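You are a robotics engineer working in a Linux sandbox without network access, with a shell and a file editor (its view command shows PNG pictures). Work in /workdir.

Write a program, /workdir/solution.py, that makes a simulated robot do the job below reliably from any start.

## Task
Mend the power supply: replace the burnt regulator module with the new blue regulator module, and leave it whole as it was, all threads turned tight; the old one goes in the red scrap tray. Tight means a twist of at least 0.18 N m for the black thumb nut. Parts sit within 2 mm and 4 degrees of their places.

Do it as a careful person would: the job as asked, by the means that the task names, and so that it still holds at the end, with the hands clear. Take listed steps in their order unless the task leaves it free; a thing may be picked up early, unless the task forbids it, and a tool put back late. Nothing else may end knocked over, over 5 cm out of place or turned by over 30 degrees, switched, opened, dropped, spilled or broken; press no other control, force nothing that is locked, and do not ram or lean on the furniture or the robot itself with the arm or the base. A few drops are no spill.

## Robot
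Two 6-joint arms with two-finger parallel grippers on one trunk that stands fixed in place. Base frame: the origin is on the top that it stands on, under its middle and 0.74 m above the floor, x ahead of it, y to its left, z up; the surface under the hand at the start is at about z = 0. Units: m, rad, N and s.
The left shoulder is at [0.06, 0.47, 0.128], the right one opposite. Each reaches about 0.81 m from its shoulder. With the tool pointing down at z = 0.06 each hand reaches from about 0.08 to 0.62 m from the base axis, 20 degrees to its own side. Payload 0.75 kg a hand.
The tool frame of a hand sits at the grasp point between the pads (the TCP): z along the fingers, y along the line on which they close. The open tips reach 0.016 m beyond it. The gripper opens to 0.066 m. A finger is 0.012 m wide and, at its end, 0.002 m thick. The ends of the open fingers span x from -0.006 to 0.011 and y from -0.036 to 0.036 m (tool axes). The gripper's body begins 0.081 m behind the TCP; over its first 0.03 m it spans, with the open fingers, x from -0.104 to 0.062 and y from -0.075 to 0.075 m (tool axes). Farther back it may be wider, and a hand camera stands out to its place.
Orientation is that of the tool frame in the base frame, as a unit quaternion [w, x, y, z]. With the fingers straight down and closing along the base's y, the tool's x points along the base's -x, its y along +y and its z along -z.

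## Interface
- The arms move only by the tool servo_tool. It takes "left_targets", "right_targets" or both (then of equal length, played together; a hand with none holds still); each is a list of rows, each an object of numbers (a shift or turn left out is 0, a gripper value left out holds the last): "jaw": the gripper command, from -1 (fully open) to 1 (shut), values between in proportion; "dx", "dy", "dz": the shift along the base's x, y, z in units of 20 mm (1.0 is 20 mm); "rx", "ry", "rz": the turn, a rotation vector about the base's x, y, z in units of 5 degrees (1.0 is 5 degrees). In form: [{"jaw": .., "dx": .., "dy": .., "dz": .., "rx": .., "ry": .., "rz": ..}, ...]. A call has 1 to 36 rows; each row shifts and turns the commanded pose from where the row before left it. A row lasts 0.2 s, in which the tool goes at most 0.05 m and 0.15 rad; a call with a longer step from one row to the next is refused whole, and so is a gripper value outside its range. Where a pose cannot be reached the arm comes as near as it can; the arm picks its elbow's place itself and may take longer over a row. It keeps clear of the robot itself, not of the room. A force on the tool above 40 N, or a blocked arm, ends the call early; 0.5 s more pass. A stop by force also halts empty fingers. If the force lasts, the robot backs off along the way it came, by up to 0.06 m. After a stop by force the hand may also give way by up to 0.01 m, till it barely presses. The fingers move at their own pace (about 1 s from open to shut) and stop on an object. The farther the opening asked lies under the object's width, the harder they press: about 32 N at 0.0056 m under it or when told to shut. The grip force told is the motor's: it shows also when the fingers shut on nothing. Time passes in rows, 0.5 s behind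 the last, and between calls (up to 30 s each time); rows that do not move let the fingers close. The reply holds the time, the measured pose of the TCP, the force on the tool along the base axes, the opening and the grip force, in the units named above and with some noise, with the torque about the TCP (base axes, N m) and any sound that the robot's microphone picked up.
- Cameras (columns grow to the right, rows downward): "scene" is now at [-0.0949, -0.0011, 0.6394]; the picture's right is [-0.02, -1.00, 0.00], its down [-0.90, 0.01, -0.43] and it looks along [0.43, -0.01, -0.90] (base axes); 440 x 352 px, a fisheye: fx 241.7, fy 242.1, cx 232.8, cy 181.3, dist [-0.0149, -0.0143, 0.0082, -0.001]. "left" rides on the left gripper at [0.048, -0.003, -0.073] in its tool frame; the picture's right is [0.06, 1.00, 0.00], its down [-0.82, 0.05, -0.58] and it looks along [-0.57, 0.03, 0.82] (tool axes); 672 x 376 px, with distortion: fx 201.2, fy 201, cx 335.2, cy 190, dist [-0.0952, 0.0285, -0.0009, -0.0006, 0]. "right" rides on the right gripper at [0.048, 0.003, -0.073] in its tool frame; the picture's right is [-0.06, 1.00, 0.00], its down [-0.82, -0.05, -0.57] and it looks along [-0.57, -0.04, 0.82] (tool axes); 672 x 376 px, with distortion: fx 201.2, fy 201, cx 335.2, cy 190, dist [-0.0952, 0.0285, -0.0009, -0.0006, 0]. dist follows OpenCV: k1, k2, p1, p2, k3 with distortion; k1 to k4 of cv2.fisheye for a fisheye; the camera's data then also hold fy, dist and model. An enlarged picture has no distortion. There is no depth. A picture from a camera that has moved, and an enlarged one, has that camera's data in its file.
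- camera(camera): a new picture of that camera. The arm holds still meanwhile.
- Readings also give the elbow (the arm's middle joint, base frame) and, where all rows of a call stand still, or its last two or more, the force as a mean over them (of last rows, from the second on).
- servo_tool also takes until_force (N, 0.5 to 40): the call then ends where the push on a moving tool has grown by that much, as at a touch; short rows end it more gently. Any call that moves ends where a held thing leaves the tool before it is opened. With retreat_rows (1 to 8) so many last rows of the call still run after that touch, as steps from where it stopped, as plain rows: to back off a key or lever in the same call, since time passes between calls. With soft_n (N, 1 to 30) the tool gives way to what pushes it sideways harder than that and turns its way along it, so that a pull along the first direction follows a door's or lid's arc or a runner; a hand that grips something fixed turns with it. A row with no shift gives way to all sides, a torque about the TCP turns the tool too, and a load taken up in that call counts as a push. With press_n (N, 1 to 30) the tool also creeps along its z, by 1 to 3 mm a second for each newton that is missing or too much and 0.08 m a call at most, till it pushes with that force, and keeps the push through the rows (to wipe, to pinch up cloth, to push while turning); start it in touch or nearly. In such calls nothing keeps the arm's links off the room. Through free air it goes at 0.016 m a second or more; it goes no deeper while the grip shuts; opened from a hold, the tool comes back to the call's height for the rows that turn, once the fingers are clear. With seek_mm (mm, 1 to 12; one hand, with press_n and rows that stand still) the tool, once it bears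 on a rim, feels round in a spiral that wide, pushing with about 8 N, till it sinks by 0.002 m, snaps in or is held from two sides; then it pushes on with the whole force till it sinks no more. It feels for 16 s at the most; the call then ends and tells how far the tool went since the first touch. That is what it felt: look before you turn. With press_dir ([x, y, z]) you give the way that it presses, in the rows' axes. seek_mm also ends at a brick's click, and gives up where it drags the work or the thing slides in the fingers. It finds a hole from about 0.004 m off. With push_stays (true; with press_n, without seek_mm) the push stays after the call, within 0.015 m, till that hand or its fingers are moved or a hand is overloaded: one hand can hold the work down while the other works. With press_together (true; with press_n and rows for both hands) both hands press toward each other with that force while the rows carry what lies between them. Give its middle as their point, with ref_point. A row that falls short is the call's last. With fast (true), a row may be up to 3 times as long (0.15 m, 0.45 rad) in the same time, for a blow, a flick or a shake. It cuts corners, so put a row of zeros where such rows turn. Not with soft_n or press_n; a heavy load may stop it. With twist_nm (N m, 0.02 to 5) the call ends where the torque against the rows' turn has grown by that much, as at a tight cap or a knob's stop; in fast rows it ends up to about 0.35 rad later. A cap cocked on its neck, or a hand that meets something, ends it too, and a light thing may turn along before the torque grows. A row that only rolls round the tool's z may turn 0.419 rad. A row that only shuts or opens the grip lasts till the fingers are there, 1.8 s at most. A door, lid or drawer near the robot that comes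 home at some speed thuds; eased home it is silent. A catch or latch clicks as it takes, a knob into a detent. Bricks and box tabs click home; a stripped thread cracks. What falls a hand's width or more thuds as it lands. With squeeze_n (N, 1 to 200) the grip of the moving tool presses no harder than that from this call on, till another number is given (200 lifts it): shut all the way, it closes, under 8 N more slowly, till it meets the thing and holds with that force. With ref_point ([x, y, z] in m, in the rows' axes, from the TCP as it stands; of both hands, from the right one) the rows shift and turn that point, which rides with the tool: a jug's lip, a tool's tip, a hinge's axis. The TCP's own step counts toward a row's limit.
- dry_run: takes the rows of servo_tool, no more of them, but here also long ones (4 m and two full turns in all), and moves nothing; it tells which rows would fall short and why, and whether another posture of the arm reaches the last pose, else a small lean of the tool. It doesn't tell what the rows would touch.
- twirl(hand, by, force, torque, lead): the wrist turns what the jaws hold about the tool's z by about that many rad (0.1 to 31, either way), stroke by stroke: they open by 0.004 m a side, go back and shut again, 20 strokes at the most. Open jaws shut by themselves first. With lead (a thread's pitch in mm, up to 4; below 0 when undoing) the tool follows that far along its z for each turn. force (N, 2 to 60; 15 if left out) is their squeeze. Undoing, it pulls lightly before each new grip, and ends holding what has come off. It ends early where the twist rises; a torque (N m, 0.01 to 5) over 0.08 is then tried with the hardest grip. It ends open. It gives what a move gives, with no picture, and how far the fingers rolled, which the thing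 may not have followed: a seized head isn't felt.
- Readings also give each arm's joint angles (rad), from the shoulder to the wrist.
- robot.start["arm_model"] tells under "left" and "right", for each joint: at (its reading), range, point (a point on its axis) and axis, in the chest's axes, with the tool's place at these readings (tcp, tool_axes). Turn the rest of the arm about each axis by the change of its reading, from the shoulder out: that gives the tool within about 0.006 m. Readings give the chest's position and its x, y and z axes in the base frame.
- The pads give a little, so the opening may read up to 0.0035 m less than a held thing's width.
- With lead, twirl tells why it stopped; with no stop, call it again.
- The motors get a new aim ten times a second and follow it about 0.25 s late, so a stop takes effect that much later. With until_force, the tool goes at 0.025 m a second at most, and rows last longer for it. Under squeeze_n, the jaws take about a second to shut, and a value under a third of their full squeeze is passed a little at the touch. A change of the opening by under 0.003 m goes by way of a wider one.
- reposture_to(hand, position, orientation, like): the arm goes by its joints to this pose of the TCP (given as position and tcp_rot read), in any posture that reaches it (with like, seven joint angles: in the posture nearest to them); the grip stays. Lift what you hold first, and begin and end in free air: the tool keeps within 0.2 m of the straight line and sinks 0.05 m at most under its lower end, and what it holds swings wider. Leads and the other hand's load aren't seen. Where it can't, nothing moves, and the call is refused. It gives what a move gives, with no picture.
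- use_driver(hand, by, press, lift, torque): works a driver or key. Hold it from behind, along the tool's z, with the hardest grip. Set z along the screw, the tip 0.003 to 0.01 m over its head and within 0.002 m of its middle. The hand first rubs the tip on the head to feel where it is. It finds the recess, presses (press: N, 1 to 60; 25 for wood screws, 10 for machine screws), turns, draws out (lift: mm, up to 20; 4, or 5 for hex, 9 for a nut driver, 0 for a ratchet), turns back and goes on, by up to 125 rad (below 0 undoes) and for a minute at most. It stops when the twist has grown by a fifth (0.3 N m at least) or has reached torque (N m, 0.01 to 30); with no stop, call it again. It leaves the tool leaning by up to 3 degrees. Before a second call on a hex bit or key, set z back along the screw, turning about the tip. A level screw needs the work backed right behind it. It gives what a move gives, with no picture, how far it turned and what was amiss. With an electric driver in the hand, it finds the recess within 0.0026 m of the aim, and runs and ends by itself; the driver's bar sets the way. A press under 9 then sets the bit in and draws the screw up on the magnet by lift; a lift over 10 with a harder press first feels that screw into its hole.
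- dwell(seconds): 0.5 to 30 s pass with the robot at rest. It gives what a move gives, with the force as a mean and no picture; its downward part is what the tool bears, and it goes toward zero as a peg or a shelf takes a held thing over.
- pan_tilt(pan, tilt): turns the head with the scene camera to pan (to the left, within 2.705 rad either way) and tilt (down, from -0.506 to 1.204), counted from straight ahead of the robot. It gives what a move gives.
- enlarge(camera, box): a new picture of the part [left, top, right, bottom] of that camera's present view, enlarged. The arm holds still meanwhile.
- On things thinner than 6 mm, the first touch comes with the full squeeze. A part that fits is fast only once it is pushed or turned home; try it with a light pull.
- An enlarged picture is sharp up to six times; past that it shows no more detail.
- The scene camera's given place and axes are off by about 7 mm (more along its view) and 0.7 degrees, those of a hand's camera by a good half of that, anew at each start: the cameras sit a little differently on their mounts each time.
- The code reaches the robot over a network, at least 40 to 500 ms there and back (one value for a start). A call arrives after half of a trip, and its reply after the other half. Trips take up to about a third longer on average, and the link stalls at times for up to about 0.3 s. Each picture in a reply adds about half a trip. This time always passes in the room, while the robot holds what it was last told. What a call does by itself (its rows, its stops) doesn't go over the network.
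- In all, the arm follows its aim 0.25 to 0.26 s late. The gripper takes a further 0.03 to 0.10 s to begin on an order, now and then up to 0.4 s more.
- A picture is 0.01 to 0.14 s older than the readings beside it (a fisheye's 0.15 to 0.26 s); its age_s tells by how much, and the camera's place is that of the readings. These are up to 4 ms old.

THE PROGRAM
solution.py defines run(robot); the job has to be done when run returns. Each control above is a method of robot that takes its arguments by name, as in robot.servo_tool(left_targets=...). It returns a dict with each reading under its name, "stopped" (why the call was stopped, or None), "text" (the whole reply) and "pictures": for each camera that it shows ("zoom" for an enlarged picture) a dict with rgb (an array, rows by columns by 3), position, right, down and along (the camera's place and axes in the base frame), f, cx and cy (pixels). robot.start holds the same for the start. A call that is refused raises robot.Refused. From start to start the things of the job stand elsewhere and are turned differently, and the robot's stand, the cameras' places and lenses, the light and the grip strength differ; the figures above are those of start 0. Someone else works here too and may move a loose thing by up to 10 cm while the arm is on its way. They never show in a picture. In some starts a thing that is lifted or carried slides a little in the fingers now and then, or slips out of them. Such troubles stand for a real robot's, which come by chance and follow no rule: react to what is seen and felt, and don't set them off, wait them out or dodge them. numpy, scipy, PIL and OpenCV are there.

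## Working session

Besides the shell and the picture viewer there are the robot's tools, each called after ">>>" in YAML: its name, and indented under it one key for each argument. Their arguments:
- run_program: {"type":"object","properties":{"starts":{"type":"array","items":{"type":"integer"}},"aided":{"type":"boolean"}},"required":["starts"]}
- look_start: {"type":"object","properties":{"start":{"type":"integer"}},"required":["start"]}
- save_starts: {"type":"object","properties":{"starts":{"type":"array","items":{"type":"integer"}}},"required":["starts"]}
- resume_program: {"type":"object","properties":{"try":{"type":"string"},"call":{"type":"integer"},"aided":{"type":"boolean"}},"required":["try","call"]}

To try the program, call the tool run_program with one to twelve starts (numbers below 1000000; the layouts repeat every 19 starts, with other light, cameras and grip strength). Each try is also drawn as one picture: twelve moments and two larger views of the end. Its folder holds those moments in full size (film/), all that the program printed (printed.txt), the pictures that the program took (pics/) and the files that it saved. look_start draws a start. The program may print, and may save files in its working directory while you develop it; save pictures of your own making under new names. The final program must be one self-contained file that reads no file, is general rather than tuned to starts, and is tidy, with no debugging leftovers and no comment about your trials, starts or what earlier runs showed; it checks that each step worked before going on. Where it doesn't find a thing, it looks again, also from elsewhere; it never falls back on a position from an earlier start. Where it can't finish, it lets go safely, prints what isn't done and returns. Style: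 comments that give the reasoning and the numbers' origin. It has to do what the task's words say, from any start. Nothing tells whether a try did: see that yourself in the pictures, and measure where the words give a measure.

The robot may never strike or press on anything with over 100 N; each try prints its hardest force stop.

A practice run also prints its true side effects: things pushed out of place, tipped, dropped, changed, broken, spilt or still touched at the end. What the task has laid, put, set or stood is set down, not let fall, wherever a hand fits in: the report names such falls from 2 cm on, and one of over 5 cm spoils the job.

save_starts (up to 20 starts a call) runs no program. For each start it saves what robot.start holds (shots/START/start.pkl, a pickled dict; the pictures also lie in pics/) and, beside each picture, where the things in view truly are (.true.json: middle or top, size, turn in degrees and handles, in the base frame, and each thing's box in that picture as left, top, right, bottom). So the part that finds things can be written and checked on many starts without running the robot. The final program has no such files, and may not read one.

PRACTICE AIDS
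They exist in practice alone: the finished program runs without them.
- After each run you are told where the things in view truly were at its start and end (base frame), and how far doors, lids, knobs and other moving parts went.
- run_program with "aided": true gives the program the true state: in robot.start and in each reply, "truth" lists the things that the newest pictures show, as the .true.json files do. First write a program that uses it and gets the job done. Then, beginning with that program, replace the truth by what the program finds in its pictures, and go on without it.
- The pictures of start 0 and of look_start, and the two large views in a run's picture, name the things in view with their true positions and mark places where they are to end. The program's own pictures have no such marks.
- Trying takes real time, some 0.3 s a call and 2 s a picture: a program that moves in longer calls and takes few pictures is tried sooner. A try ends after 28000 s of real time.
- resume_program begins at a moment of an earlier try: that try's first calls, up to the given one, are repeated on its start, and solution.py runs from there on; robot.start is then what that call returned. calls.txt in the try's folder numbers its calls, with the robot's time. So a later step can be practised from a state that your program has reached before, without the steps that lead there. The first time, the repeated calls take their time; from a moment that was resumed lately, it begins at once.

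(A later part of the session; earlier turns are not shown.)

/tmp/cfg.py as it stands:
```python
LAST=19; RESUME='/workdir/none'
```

View /workdir/v/m.png

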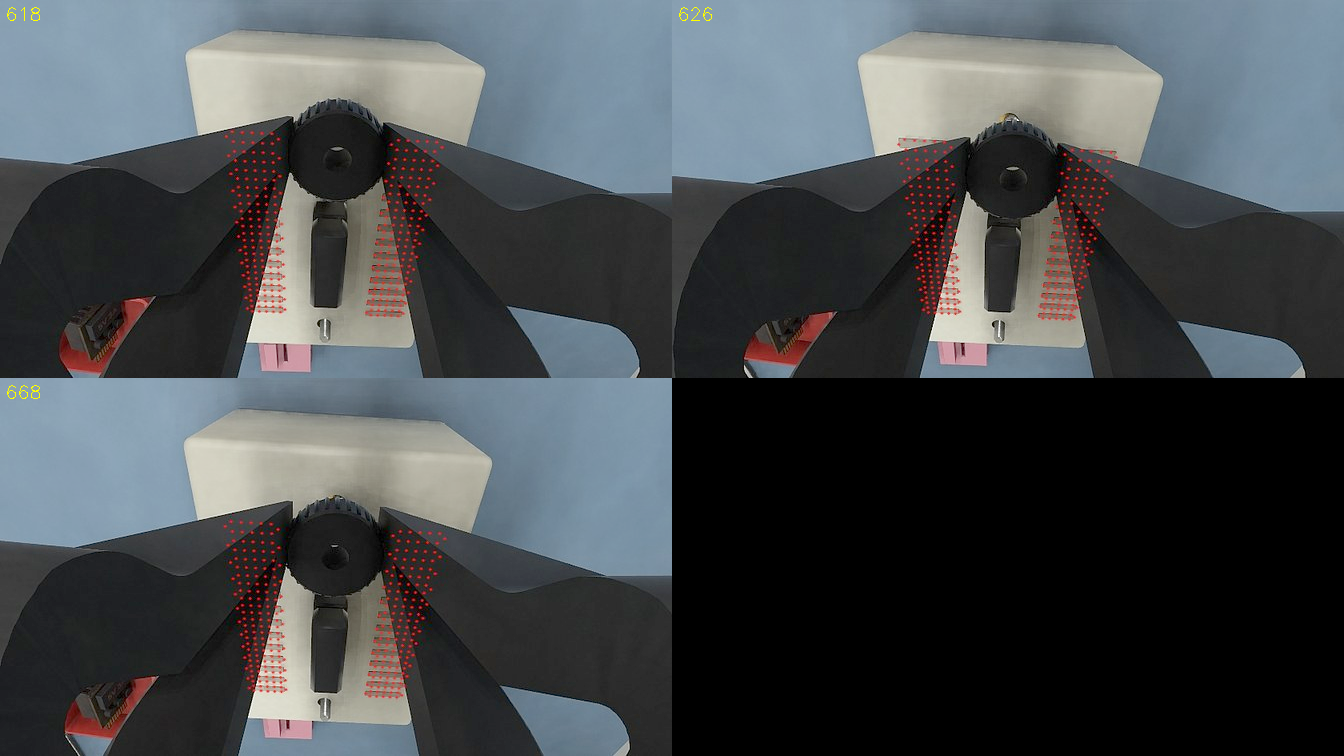

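```bash
cd /workdir && wc -l src/*.py && cat mk.sh build.sh L S F
```

```text
   126 src/a_geometry.py
   272 src/b_vision.py
   153 src/c_parts.py
   298 src/d_arm.py
    19 src/e1.py
    23 src/e2.py
    11 src/e3.py
   110 src/e_bench.py
   462 src/f_hand.py
   677 src/g_job.py
    81 src/x_base.py
    52 src/x_cal.py
    29 src/x_dbg.py
    23 src/x_e10.py
    18 src/x_e11.py
     9 src/x_e12.py
    17 src/x_e13.py
    20 src/x_e20.py
    14 src/x_e21.py
    11 src/x_e22.py
    35 src/x_e23.py
    12 src/x_e30.py
    16 src/x_e31.py
    39 src/x_e4.py
    23 src/x_e40.py
    23 src/x_e41.py
    18 src/x_e5.py
    29 src/x_e6.py
    23 src/x_e7.py
    36 src/x_e8.py
    53 src/x_e9.py
    75 src/x_fit.py
    55 src/x_run.py
    14 src/x_view.py
  2876 total
#!/bin/bash
# mk.sh LAST [resume state file] [extra files]: debug build
cd /workdir; L=$1; R=$2; shift; shift
echo "LAST=$L; RESUME='/workdir/$R'" > /tmp/cfg.py
./build.sh src/x_dbg.py src/x_run.py /tmp/cfg.py "$@"
#!/bin/bash
cd /workdir; cat src/[a-w]_*.py "$@" > solution.py; python3 -c "import ast;ast.parse(open('solution.py').read())"
#!/bin/bash
# L run [from-call]: show a run's log
cat /workdir/runs/$1*/log.txt | awk -v n=${2:-0} '{ if (match($0,/^\[[0-9]+\]/)) c=substr($0,2,RLENGTH-2)+0; if (c>=n) print }' | sed 's/array(//g; s/  */ /g' | cut -c1-190
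#!/bin/bash
# S run: steps and troubles of all starts of a run
for d in /workdir/runs/$1*; do echo "## $(basename $d)"; grep -a "TROUBLE\|!!\|===== end\|Error" $d/log.txt | sed "s/on.py//g; s/[\"']//g; s/  */ /g" | cut -c1-${2:-170}; done
#!/bin/bash
# F run name...: montage of overlays
cd /workdir; R=$1; shift
python3 - "$R" "$@" <<'P'
import sys,glob,cv2,numpy as np
from PIL import Image
d=glob.glob('runs/'+sys.argv[1]+'*')[0]; ims=[]
for a in sys.argv[2:]:
    n,_,k=a.partition('_'); im=np.array(Image.open(d+'/f%04d_%s.jpg'%(int(n),k or 0))); im=(255*(im/255.)**.7).astype(np.uint8); cv2.putText(im,a,(5,20),0,.6,(255,255,0),1); ims.append(im)
cols=min(2 if len(ims)<5 else 3,len(ims)); h,w=378,672; W=np.zeros((h*((len(ims)+cols-1)//cols),w*cols,3),np.uint8)
for j,i in enumerate(ims): i=i[:h,:w]; W[j//cols*h:j//cols*h+i.shape[0],j%cols*w:j%cols*w+i.shape[1]]=i
Image.fromarray(W).save('v/m.png')
P
```

```bash
cd /workdir && cat src/a_geometry.py src/b_vision.py
```

```text
import itertools

import cv2
import numpy as np
from scipy.optimize import least_squares
from scipy.spatial.transform import Rotation

MM = 1e-3
DEG = np.pi / 180


class Trouble(Exception):
    """A step that could not be done or confirmed."""


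# ---------------------------------------------------------------- geometry

def turn(vector):
    return cv2.Rodrigues(np.asarray(vector, float))[0]


def turn_vector(frame):
    return Rotation.from_matrix(frame[:3, :3]).as_rotvec()


def frame(position=(0, 0, 0), axes=np.eye(3)):
    result = np.eye(4)
    result[:3, :3], result[:3, 3] = axes, position
    return result


def shift(x=0.0, y=0.0, z=0.0):
    return frame((x, y, z))


def spin(x=0.0, y=0.0, z=0.0):
    return frame(axes=turn((x, y, z)))


def nudge(six):
    return frame(six[:3], turn(six[3:]))


def inverse(pose):
    return frame(-pose[:3, :3].T @ pose[:3, 3], pose[:3, :3].T)


def place(pose, points):
    return np.asarray(points, float) @ pose[:3, :3].T + pose[:3, 3]


def gap(start, end):
    """Shift and turn from one pose to another, in the base's axes."""
    return np.r_[end[:3, 3] - start[:3, 3], turn_vector(end[:3, :3] @ start[:3, :3].T)]


def between(start, end, part):
    step = gap(start, end) * part
    return frame(start[:3, 3] + step[:3], turn(step[3:]) @ start[:3, :3])


def heading(pose):
    return np.arctan2(pose[1, 0], pose[0, 0])


def standing(x, y, yaw, z=0.0):
    return shift(x, y, z) @ spin(z=yaw)


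def square(columns):
    """The rotation nearest to three axes that were rounded."""
    u, _, v = np.linalg.svd(np.array(columns, float).T)
    return u @ v


def unit(vector):
    return vector / (np.linalg.norm(vector, axis=-1, keepdims=True) + 1e-12)


def norm(vector):
    return np.linalg.norm(vector, axis=-1)


DOWN = spin(y=np.pi)  # fingers straight down, closing along y


class Chain:
    """The six moving joints of an arm, from robot.start["arm_model"]."""

    MOVING = [0, 1, 3, 4, 5, 6]

    def __init__(self, model, chest):
        self.at = np.array(model["at"])[self.MOVING]
        self.low, self.high = np.array(model["range"])[self.MOVING].T
        self.points = place(chest, np.array(model["point"])[self.MOVING])
        self.axes = unit(np.array(model["axis"])[self.MOVING] @ chest[:3, :3].T)
        self.tool = chest @ frame(model["tcp"], square(model["tool_axes"]))

    def links(self, joints):
        """The tool's pose and every joint's point and axis."""
        axes, offset, points, ways = np.eye(3), np.zeros(3), [], []
        for point, axis, angle in zip(self.points, self.axes, joints - self.at):
            points.append(axes @ point + offset)
            ways.append(axes @ axis)
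            axes = axes @ turn(axis * angle)
            offset = points[-1] - axes @ point
        return frame(offset, axes) @ self.tool, np.array(points), np.array(ways)

    def pose(self, joints):
        return self.links(joints)[0]

    def jacobian(self, joints):
        pose, points, ways = self.links(joints)
        return pose, np.vstack([np.cross(ways, pose[:3, 3] - points).T, ways.T])

    def solve(self, goal, joints):
        """Joint angles for a pose, by Newton steps from a posture; None if there are none."""
        for _ in range(30):
            pose, jacobian = self.jacobian(joints)
            error = gap(pose, goal)
            if np.abs(error).max() < 1e-6:
                return joints
            step = np.linalg.solve(jacobian.T @ jacobian + 1e-7 * np.eye(6), jacobian.T @ error)
            joints = joints + step * min(1.0, 0.5 / np.abs(step).max())
        return None


# ---------------------------------------------------------------- pictures

def camera_pose(picture):
    return frame(picture["position"], square([picture[k] for k in ("right", "down", "along")]))


def tone(rgb):
    """Log colours: a step in them does not depend on how bright the light is."""
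    return np.log(np.asarray(rgb, np.float32) + 12)


def tint(rgb):
    """Log colours as brightness, blueness and greenness."""
    return tone(rgb) @ np.array([[1 / 3, -1, -0.5], [1 / 3, 0, 1], [1 / 3, 1, -0.5]], np.float32)


class View:
    """An enlarged (so undistorted) picture and the pose of its camera."""

    def __init__(self, picture, pose, tool=None, joints=None, opening=None):
        self.rgb, self.f = picture["rgb"], picture["f"]
        self.centre = np.array([picture["cx"], picture["cy"]])
        self.pose, self.tool, self.joints, self.opening = pose, tool, joints, opening
        self.eye = pose[:3, 3]

    def project(self, points):
        local = (np.asarray(points) - self.eye) @ self.pose[:3, :3]
        return self.f * local[..., :2] / np.maximum(local[..., 2:], 1e-3) + self.centre

    def shows(self, pixels):
        return ((pixels > 3) & (pixels < np.array(self.rgb.shape[1::-1]) - 4)).all(-1)

    def rays(self, pixels):
        return unit(np.insert((pixels - self.centre) / self.f, 2, 1, -1) @ self.pose[:3, :3].T)

    def beside_mat(self):
        """The picture's tints less the mat's, whatever the light and the camera; NaN on the fingers."""
        image, hidden = tint(cv2.GaussianBlur(self.rgb, (0, 0), 0.7)), finger_mask(self)
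        bluish = (image[..., 1] > 0.13) & (image[..., 1] < 0.5) & (image[..., 0] > 3.8) & ~hidden
        image -= np.median(image[bluish], 0) if bluish.mean() > 0.02 else tint(TABLE)
        image[hidden] = np.nan
        return image

    def flatten(self, plane, half, cell, image=None):
        """The picture as it lies on the x-y plane of a frame: columns along x, rows along y."""
        x, y = np.meshgrid(*(np.arange(-round(h / cell), round(h / cell) + 1) * cell for h in half))
        pixels = self.project(place(plane, np.dstack([x, y, 0 * x]))).astype(np.float32)
        image = self.rgb if image is None else image
        blur = 0.4 * cell * self.f / norm(plane[:3, 3] - self.eye)
        if blur > 0.5:
            image = cv2.GaussianBlur(image, (0, 0), blur)
        return cv2.remap(image, pixels[..., 0], pixels[..., 1], cv2.INTER_LINEAR)


# A model of a thing's edges is an array with a row for each sample: its point, the edge's
# direction, the direction to the inner side, and the step in log colour towards that side
# (zeros: any step).
DARKER, LIGHTER, ANY = (-1, -1, -1), (1, 1, 1), (0, 0, 0)


def edge(start, end, inward, step=ANY, spacing=2 * MM):
    start, end = np.array(start, float), np.array(end, float)
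    length = norm(end - start)
    count = max(1, round(length / spacing))
    trim = min(0.6 * MM / length, 0.2)  # corners are blurred
    parts = trim + (1 - 2 * trim) * (np.arange(count) + 0.5) / count
    rest = np.tile([*unit(end - start), *inward, *step], (count, 1))
    return np.c_[start + parts[:, None] * (end - start), rest]


def outline(corners, step=ANY, spacing=2 * MM):
    corners = np.array(corners, float)
    middle = corners.mean(0)
    return np.vstack([edge(a, b, unit(middle - (a + b) / 2), step, spacing)
                      for a, b in zip(corners, np.roll(corners, -1, 0))])


def rectangle(x0, x1, y0, y1, z):
    return np.array([[x0, y0, z], [x1, y0, z], [x1, y1, z], [x0, y1, z]])


def ring(centre, radius, step=ANY, count=24):
    angles = np.arange(count) * 2 * np.pi / count
    out = np.c_[np.cos(angles), np.sin(angles), 0 * angles]
    return np.c_[centre + radius * out, np.cross([0, 0, 1], out), -out, np.tile(step, (count, 1))]


def moved(pose, edges):
    axes = pose[:3, :3].T
    return np.c_[place(pose, edges[:, :3]), edges[:, 3:6] @ axes, edges[:, 6:9] @ axes, edges[:, 9:]]


TABLE = (92, 112, 128)  # the mat's colour; the other colours are given as they look beside it


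def prism(polygon, low, high, colour, axis=2):
    """A convex part: a polygon drawn out along an axis (all in mm)."""
    return [np.insert(np.array(polygon, float), axis, level, 1) * MM for level in (low, high)] + [colour]


def box(x0, x1, y0, y1, z0, z1, colour):
    return prism([(x0, y0), (x1, y0), (x1, y1), (x0, y1)], z0, z1, colour)


def rod(a, b, radius, low, high, colour, sides=16, axis=2):
    angles = np.arange(sides) * 2 * np.pi / sides
    return prism(np.c_[a + radius * np.sin(angles), b + radius * np.cos(angles)], low, high, colour, axis)


class Solid:
    """A thing's shape and colours, as convex parts that rays can be cast at."""

    def __init__(self, *parts, spacing=2.3 * MM):
        planes, colours, samples, self.firsts = [], [], [], []
        for bottom, top, colour in parts:
            middle = (bottom.mean(0) + top.mean(0)) / 2
            sides = list(zip(bottom, np.roll(bottom, -1, 0), top, np.roll(top, -1, 0)))
            self.firsts.append(len(planes))
            for a, b, c, *_ in [bottom, top] + sides:
                normal = unit(np.cross(b - a, c - a) * 1e6)
                normal *= np.sign(normal @ (a - middle))
                planes.append([*normal, normal @ a])
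                colours.append(colour)
            for a, b, c, d in sides:
                samples += [edge(*ends, (0, 0, 0), spacing=spacing)[:, :6] for ends in ((a, b), (c, d), (a, c))
                            if norm(ends[0] - ends[1]) > 0.5 * MM]
        self.parts, self.planes, self.colours = parts, np.array(planes, np.float32), np.array(colours, float)
        self.owners = np.searchsorted(self.firsts, np.arange(len(planes)), "right") - 1
        self.samples = np.vstack(samples)
        self.corners = np.vstack([np.vstack(part[:2]) for part in parts])
        self.middle = (self.corners.min(0) + self.corners.max(0)) / 2

    def cast(self, pose, eye, rays):
        """How far each ray (base frame) goes till it hits, and the colour there, lit from above."""
        normals = self.planes[:, :3]
        slope = (rays @ pose[:3, :3]).astype(np.float32) @ normals.T + np.float32(1e-12)
        reach = (self.planes[:, 3] - normals @ place(inverse(pose), eye).astype(np.float32)) / slope
        entering = np.where(slope < 0, reach, -np.inf)
        near = np.maximum.reduceat(entering, self.firsts, 1)
        far = np.minimum.reduceat(np.where(slope > 0, reach, np.inf), self.firsts, 1)
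        depths = np.where((near < far) & (near > 0), near, np.inf)
        depth = depths.min(1)
        face = ((entering == depth[:, None]) & (self.owners == depths.argmin(1)[:, None])).argmax(1)
        light = 0.55 + 0.45 * np.maximum(normals[face] @ pose[2, :3], -0.5)
        return depth, np.where(np.isfinite(depth)[:, None], self.colours[face] * light[:, None], TABLE)

    def edges(self, view, pose, others=()):
        """The edges that show as a step of colour; others are (solid, pose) pairs near by."""
        points, along = place(pose, self.samples[:, :3]), self.samples[:, 3:] @ pose[:3, :3].T
        keep = np.flatnonzero(view.shows(view.project(points)) & ~behind_fingers(view, points))
        sight = points[keep] - view.eye
        distance, across = norm(sight), unit(np.cross(sight, along[keep]))
        step = across * np.maximum(0.2 * MM, 1.5 * distance / view.f)[:, None]
        rays = unit(np.r_[sight + step, sight - step])
        depth, colour = draw_on(view.eye, rays, [(self, pose), *others])
        change = np.subtract(*np.split(tone(colour), 2))
        shown = np.abs(np.minimum(*np.split(depth, 2)) - distance) < MM + 4 * norm(step)
        shown &= (norm(change) > 0.3) & (norm(np.cross(unit(sight), along[keep])) > 0.3)
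        return np.c_[self.samples[keep], across @ pose[:3, :3], change][shown]


def draw_on(eye, rays, solids):
    """The depth and colour that rays meet among some (solid, pose) pairs."""
    depths, colours = map(np.array, zip(*(solid.cast(pose, eye, rays) for solid, pose in solids)))
    return depths.min(0), colours[depths.argmin(0), np.arange(len(rays))]


def find_steps(view, image, edges, reach):
    """Colour steps across each sample (given in the base frame), within reach pixels of it."""
    pixels = view.project(edges[:, :3])
    along = unit(view.project(edges[:, :3] + 1e-4 * edges[:, 3:6]) - pixels)
    across = np.c_[-along[:, 1], along[:, 0]]
    inward = view.project(edges[:, :3] + 1e-4 * edges[:, 6:9]) - pixels
    across *= np.where((inward * across).sum(1) < 0, -1, 1)[:, None]
    stride = max(1.0, reach / 10)
    count = int(np.ceil(reach / stride)) + 2
    offsets = np.arange(-count, count + 1) * stride
    profile = 0
    for side in (-1.5, 0, 1.5):
        grid = pixels[:, None] + offsets[:, None] * across[:, None] + side * stride * along[:, None]
        grid = grid.astype(np.float32)
        profile += cv2.remap(image, grid[..., 0], grid[..., 1], cv2.INTER_LINEAR,
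                             borderMode=cv2.BORDER_REPLICATE) / 3
    slope = profile[:, 2:] - profile[:, :-2]
    wanted = edges[:, 9:]
    score = np.where(wanted.any(1)[:, None], np.einsum("nkc,nc->nk", slope, unit(wanted)), norm(slope))
    before, at, after = score[:, :-2], score[:, 1:-1], score[:, 2:]
    peak = (at >= before) & (at > after) & (at > 0.04) & view.shows(pixels)[:, None]
    where = offsets[2:-2] + stride * 0.5 * (before - after) / np.minimum(before - 2 * at + after, -1e-6)
    return pixels, across, np.where(peak, where, 0), np.where(peak, np.minimum(at / 0.25, 1), 0)


class Fit:
    """A thing's pose, found by drawing its model's edges onto the colour steps in pictures.

    model(view, pose) gives the edges that should show. The search narrows through the given
    reaches (m); leeway (m and rad, along the given axes) ties the pose softly to the guess.
    """

    def __init__(self, views, guess, model, reaches, leeway=(0.02,) * 3 + (0.2,) * 3, axes=np.eye(3)):
        turned = np.kron(np.eye(2), axes.T @ guess[:3, :3])
        pose, tie = guess, turned.T @ np.diag(1 / np.square(leeway)) @ turned
        for reach in reaches:
            found = []
            for view in views:
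                edges = model(view, pose)
                if len(edges):
                    span = max(2.5, reach * view.f / norm(place(pose, edges[:, :3].mean(0)) - view.eye))
                    image = cv2.GaussianBlur(tone(view.rgb), (0, 0), max(0.7, span / 10))
                    found.append((view, edges, span, *find_steps(view, image, moved(pose, edges), span)))
            for narrowing in (1.5, 2.5, 4, 5):
                self.stiffness, pull = np.zeros((6, 6)), np.zeros(6)
                self.matched = self.expected = 0
                for view, edges, span, pixels, across, where, strength in found:
                    width = max(0.6, span / narrowing)
                    local = (place(pose, edges[:, :3]) - view.eye) @ view.pose[:3, :3]
                    now = view.f * local[:, :2] / local[:, 2:] + view.centre
                    misses = where - ((now - pixels) * across).sum(1)[:, None]
                    weights = strength / (1 + (misses / width) ** 2) ** 2
                    best = np.arange(len(edges)), weights.argmax(1)
                    miss, weight = misses[best], weights[best]
                    slope = view.f / local[:, 2:] * np.c_[across, -(across * local[:, :2]).sum(1) / local[:, 2]]
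                    slope = slope @ view.pose[:3, :3].T @ pose[:3, :3]
                    slope = np.c_[slope, np.cross(edges[:, :3], slope)] / width
                    self.stiffness += slope.T @ (slope * weight[:, None])
                    pull += slope.T @ (weight * miss) / width
                    self.matched += int(((np.abs(miss) < 0.7 * span) & (strength[best] > 0.2)).sum())
                    self.expected += int(view.shows(pixels).sum())
                # Neighbouring samples err alike, so together they count as ten at the most.
                back, hold = inverse(pose) @ guess, tie * max(1, self.matched / 10)
                pull += hold @ np.r_[back[:3, 3], turn_vector(back)]
                pose = pose @ nudge(np.linalg.solve(self.stiffness + hold, pull))
        self.pose, self.views = pose, views
        self.share = self.matched / max(self.expected, 1)


def finger_edges(opening):
    """The outline of both fingertips in the tool frame, as measured in the hand's pictures."""
    edges = []
    for side in (-1, 1):
        near, far, far_back, outer, outer_back = (
            (x * MM, side * (opening / 2 + y * MM), z * MM) for x, y, z in
            ((8.4, 0, 16.4), (-1.4, -0.13, 16.1), (-8.9, 1.96, -5), (8.3, 1.5, 16.85), (12.7, 11.15, -5)))
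        edges += [edge(near, far, (0, side, 0), DARKER, 0.8 * MM),
                  edge(far, far_back, (0, side, 0), DARKER, 1.5 * MM),
                  edge(near, outer, (0, 0, -1), DARKER, 0.5 * MM),
                  edge(outer, outer_back, (0, 0, -1), DARKER, 1.5 * MM)]
    return np.vstack(edges)


def finger_corners(opening, side):
    """Corners of a hull round one finger (mm), from its tip back to the gripper's body."""
    corners = [(x, y, 17) for x in (-2, 9) for y in (-0.3, 2)]
    corners += [(x, y, z) for z, xs, ys in ((-5, (-9.5, 13.5), (1, 12)), (-45, (-22, 22), (4, 32)))
                for x in xs for y in ys]
    return (np.array(corners) * MM + (0, opening / 2, 0)) * (1, side, 1)


def finger_mask(view):
    """The pixels that a finger hides, or nearly hides, from a hand's camera."""
    mask = np.zeros(view.rgb.shape[:2], np.uint8)
    for side in (-1, 1) if view.tool is not None else ():
        corners = view.project(place(view.tool, finger_corners(view.opening, side)))
        cv2.fillConvexPoly(mask, cv2.convexHull(np.clip(corners, -9000, 9000).astype(np.int32)), 1)
    return cv2.dilate(mask, np.ones((9, 9), np.uint8)) > 0


def behind_fingers(view, points):
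    mask = finger_mask(view)
    column, row = np.clip(view.project(points), 0, np.array(mask.shape[::-1]) - 1).astype(int).T
    return mask[row, column]
```

```bash
cd /workdir && cat src/c_parts.py
```

```text
# ---------------------------------------------------------------- the parts
# All sizes (mm) and colours were measured in the hand camera's pictures.

BLACK, WHITE, STEEL, BRASS = (43, 42, 42), (175, 178, 178), (143, 147, 149), (190, 150, 65)
BEIGE, RED, GREEN, BLUE = (195, 195, 180), (150, 55, 55), (50, 105, 75), (25, 70, 130)

# The supply's frame lies on the table under its middle, x along its length, towards the socket.
COVER_TOP = 73 * MM
STUDS = (shift(58 * MM), shift(-58 * MM))
STUD_TOP = 84 * MM
SEAT = shift(27 * MM, 0, 18 * MM)  # a module's frame when it is plugged in
SOCKET_TOP = 25 * MM
CHASSIS = Solid(
    box(-78, 78, -53, 53, 0, 6, STEEL), box(-74, 74, -49, 49, 6, 12.5, (150, 118, 76)),
    box(-46.3, 0.2, -1.4, 43.3, 12.5, 53.8, (81, 83, 83)), box(-46.5, 0.4, 12.3, 29.6, 50, 54, WHITE),
    box(-33, -11, -6.2, -1.4, 19, 44, (150, 120, 40)), box(-5.6, 5.6, -39.6, -28.4, 12.5, 20, BLACK),
    rod(-26, -29, 12.3, 12.5, 49.7, (45, 55, 95)), rod(-26, -29, 9.6, 49, 49.9, WHITE),
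    box(2, 46, -5, 5, 12.5, 25, WHITE), box(10, 44, 7, 14, 12.5, 33, (75, 115, 175)),
    *[rod(x, 0, 5.7, 12.5, 70, BRASS, 6) for x in (-58, 58)],
    *[rod(x, 0, 3, 70, 83.5, STEEL, 10) for x in (-58, 58)])
COVER = Solid(box(-78, 78, -53, 53, 8.5, 73, BEIGE), box(-22, 22, -7, 7, 73, 97, BLACK))
VENT_CENTRES = [(8 * MM * i, y) for i in range(-6, 7) for y in (-32 * MM, 32 * MM)]
VENTS = np.vstack([outline(rectangle(x - 2 * MM, x + 2 * MM, y - 10 * MM, y + 10 * MM, COVER_TOP), DARKER, 4 * MM)
                   for x, y in VENT_CENTRES])
NUT = Solid(rod(0, 0, 6, 0, 5, BLACK, 12), rod(0, 0, 12.3, 5, 12.2, BLACK, 36),
            [rod(0, 0, 12.3, 12.2, 13, BLACK, 36)[0], *rod(0, 0, 11.4, 12.2, 13, BLACK, 36)[1:]],  # the chamfer
            rod(0, 0, 3.3, 12, 13.05, (12, 12, 12), 16), spacing=2 * MM)
TRAY_FLOOR = 4 * MM
TRAY = Solid(box(-47, 47, -39, 39, 0, 4, (130, 50, 50)), box(-50, -47, -42, 42, 0, 28, RED),
             box(47, 50, -42, 42, 0, 28, RED), box(-47, 47, -42, -39, 0, 28, RED), box(-47, 47, 39, 42, 0, 28, RED))


def module_solid(board, capacitor, sink):
    """A regulator module: z up from the end of its tab, x across it, y towards the heat sink."""
    return Solid(box(-15, 9, -0.8, 0.8, 0, 8, (150, 130, 70)), box(-19, 19, -0.8, 0.8, 8, 46, board),
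                 box(-15, 15, -5.1, -0.8, 28, 44, (50, 48, 48)), box(-17, 17, 0.8, 3.3, 15, 46, sink),
                 *[rod(x, 19, 4, -5.1, -0.8, capacitor, 12, axis=1) for x in (-10, 0, 10)],
                 *[box(x - 0.7, x + 0.7, 3.3, 15.3, 15, 46, sink) for x in np.linspace(-16.2, 16.2, 7)],
                 spacing=1.5 * MM)


NEW_MODULE = module_solid(GREEN, (200, 160, 55), BLUE)
OLD_MODULE = module_solid((58, 54, 42), BLACK, BLACK)
# Which way is down when a module lies still. On its side it leans on the board's edge and a fin.
FACE_UP, FACE_DOWN, ON_SIDE, ON_OTHER_SIDE, ON_HEAD = (0, 1, 0), (0, -1, 0), (14.5, 2.1, 0), (-14.5, 2.1, 0), (0, 0, 1)
MODULE_DOWNS = (FACE_UP, FACE_DOWN, ON_SIDE, ON_OTHER_SIDE, ON_HEAD)
UPRIGHT = (0, 0, -1)
STRESS = np.float32([1, 1, 2])  # greenness varies about half as much as the other tints do


class Thing:
    """A part of the job, the ways it can lie, and where it was last known to be."""

    def __init__(self, name, solid, downs=(UPRIGHT,), symmetry=1):
        self.name, self.solid, self.symmetry = name, solid, symmetry
        self.rests = [self.resting(down) for down in downs]
        self.radius = norm(solid.corners - solid.middle).max()
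        self.pose = None
        self.front = np.zeros(3)  # its x axis when last seen, to tell alike ends apart
        self.mount = None  # its pose on the chassis, while it is part of the supply

    def resting(self, down):
        """The thing's pose when it lies over the origin with a direction of its own pointing down."""
        pose = frame(axes=Rotation.align_vectors([UPRIGHT], [down])[0].as_matrix())
        x, y, _ = place(pose, self.solid.middle)
        return shift(-x, -y, -place(pose, self.solid.corners)[:, 2].min()) @ pose

    def lies(self, down):
        """Whether it lies with a direction of its own pointing down."""
        return self.pose[2, :3] @ unit(np.array(down)) < -np.cos(20 * DEG)

    def likeness(self, view, pose, others):
        """How well its drawing agrees with a picture, from 1 down."""
        pixels = view.project(place(pose, self.solid.corners))
        pixels = np.dstack(np.meshgrid(*np.linspace(pixels.min(0), pixels.max(0), 36).T)).reshape(-1, 2)
        pixels = pixels[view.shows(pixels)]
        seen = view.beside_mat()[tuple(pixels.astype(int).T[::-1])] * STRESS
        drawn = (tint(draw_on(view.eye, view.rays(pixels), [(self.solid, pose), *others])[1]) - tint(TABLE)) * STRESS
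        return 2 * np.nansum(seen * drawn) / (np.nansum(seen ** 2 + drawn ** 2) + 1e-9)

    def matches(self, view, image, start, half, yaws, detail, count):
        """Scored poses within half (m) of a pose, by matching drawings with a bird's-eye view."""
        cell, border, found = self.radius / detail, round(1.2 * detail), []
        size = 2 * border + 1
        centre = place(start, self.solid.middle)
        centre[2] = 0.8 * place(start, self.solid.corners)[:, 2].max()
        flat = view.flatten(frame(centre), (half + border * cell,) * 2, cell, image)
        spread = cv2.boxFilter((flat * flat).sum(2), -1, (size, size), normalize=False)[border:-border, border:-border]
        grid = np.moveaxis(np.indices((size, size))[::-1] - border, 0, 2).reshape(-1, 2) * cell
        rays = unit(np.insert(grid, 2, 0, 1) + centre - view.eye)
        for yaw in yaws * DEG:
            pose = frame(centre) @ spin(z=yaw) @ frame(-centre) @ start
            drawing = tint(self.solid.cast(pose, view.eye, rays)[1]) - tint(TABLE)
            drawing = cv2.GaussianBlur(drawing.reshape(size, size, 3) * STRESS, (0, 0), 0.6)
            # Like a correlation, but a match in contrast counts too.
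            scores = 2 * cv2.matchTemplate(flat, drawing, cv2.TM_CCORR) / (spread + (drawing ** 2).sum())
            for _ in range(count):
                _, score, _, at = cv2.minMaxLoc(scores)
                found.append((score, shift(*(np.array(at) - len(scores) // 2) * cell) @ pose))
                cv2.circle(scores, at, detail, -1, -1)
        return found

    def guesses(self, view, centre, half, count=3):
        """The likeliest poses within half (m) of a point, however the thing lies."""
        image, yaws = np.nan_to_num(view.beside_mat()) * STRESS, np.arange(0, 359 / self.symmetry, 12)
        found = [match for rest in self.rests
                 for match in self.matches(view, image, shift(*centre[:2]) @ rest, half, yaws, 14, count)]
        best = []
        for score, pose in sorted(found, key=lambda match: -match[0]):
            middle = place(pose, self.solid.middle)
            if len(best) < count and all(norm(middle - place(other, self.solid.middle)) > self.radius for _, other in best):
                best.append((score, pose))
        return best

    def polish(self, view, guess):
        """A guess made good to about a millimetre, from where the edges can be fitted."""
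        image = np.nan_to_num(view.beside_mat()) * STRESS
        return max(self.matches(view, image, guess, 6 * MM, np.arange(-8, 9, 2), 40, 1), key=lambda match: match[0])[1]


def vent_edges(view, pose, others):
    """The outlines of the vents that neither the handle, the fingers nor other parts hide."""
    points = place(pose, VENTS[:, :3])
    depth, _ = draw_on(view.eye, unit(points - view.eye), [(COVER, pose), *others])
    return VENTS[(depth > norm(points - view.eye) - MM) & ~behind_fingers(view, points)]


def find_cover(view, guess, others=()):
    """The cover's pose by its two rows of vents, from a guess within 3 cm and 12 degrees."""
    pattern = np.zeros((91, 117), np.float32)
    for x, y in np.round(np.array(VENT_CENTRES) / MM).astype(int):
        pattern[35 + y:56 + y, 56 + x:61 + x] = 1
    best, image = (-1, None), np.where(finger_mask(view), 0, tone(view.rgb).mean(2))
    for yaw in np.arange(-12, 13, 3) * DEG:
        plane = guess @ spin(z=yaw) @ shift(z=COVER_TOP)
        grey = view.flatten(plane, (0.1, 0.085), MM, image)
        dents = cv2.morphologyEx(grey, cv2.MORPH_BLACKHAT, np.ones((1, 9), np.uint8))
        dents = np.where(dents < 0.7, np.minimum(dents, 0.2), 0).astype(np.float32)
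        _, score, _, (x, y) = cv2.minMaxLoc(cv2.matchTemplate(dents, pattern, cv2.TM_CCOEFF_NORMED))
        if score > best[0]:
            best = (score, plane @ shift((x - 42) * MM, (y - 40) * MM, -COVER_TOP))

    def fit_from(starts, *reaches):
        fits = [Fit([view], start, lambda view, pose: vent_edges(view, pose, others), np.array(reaches) * MM)
                for start in starts]
        return max(fits, key=lambda fit: 2 * fit.matched - fit.expected)

    fit = fit_from((best[1], guess), 3, 2, 1)
    for span in (5, 1):  # the pattern repeats, so try its neighbours too
        fit = fit_from([fit.pose @ shift(k * 8 * MM) for k in range(-span, span + 1)], 1, 0.5)
    fit.score = 2 * fit.share
    return fit if fit.share > 0.85 and fit.matched > 100 else None
```

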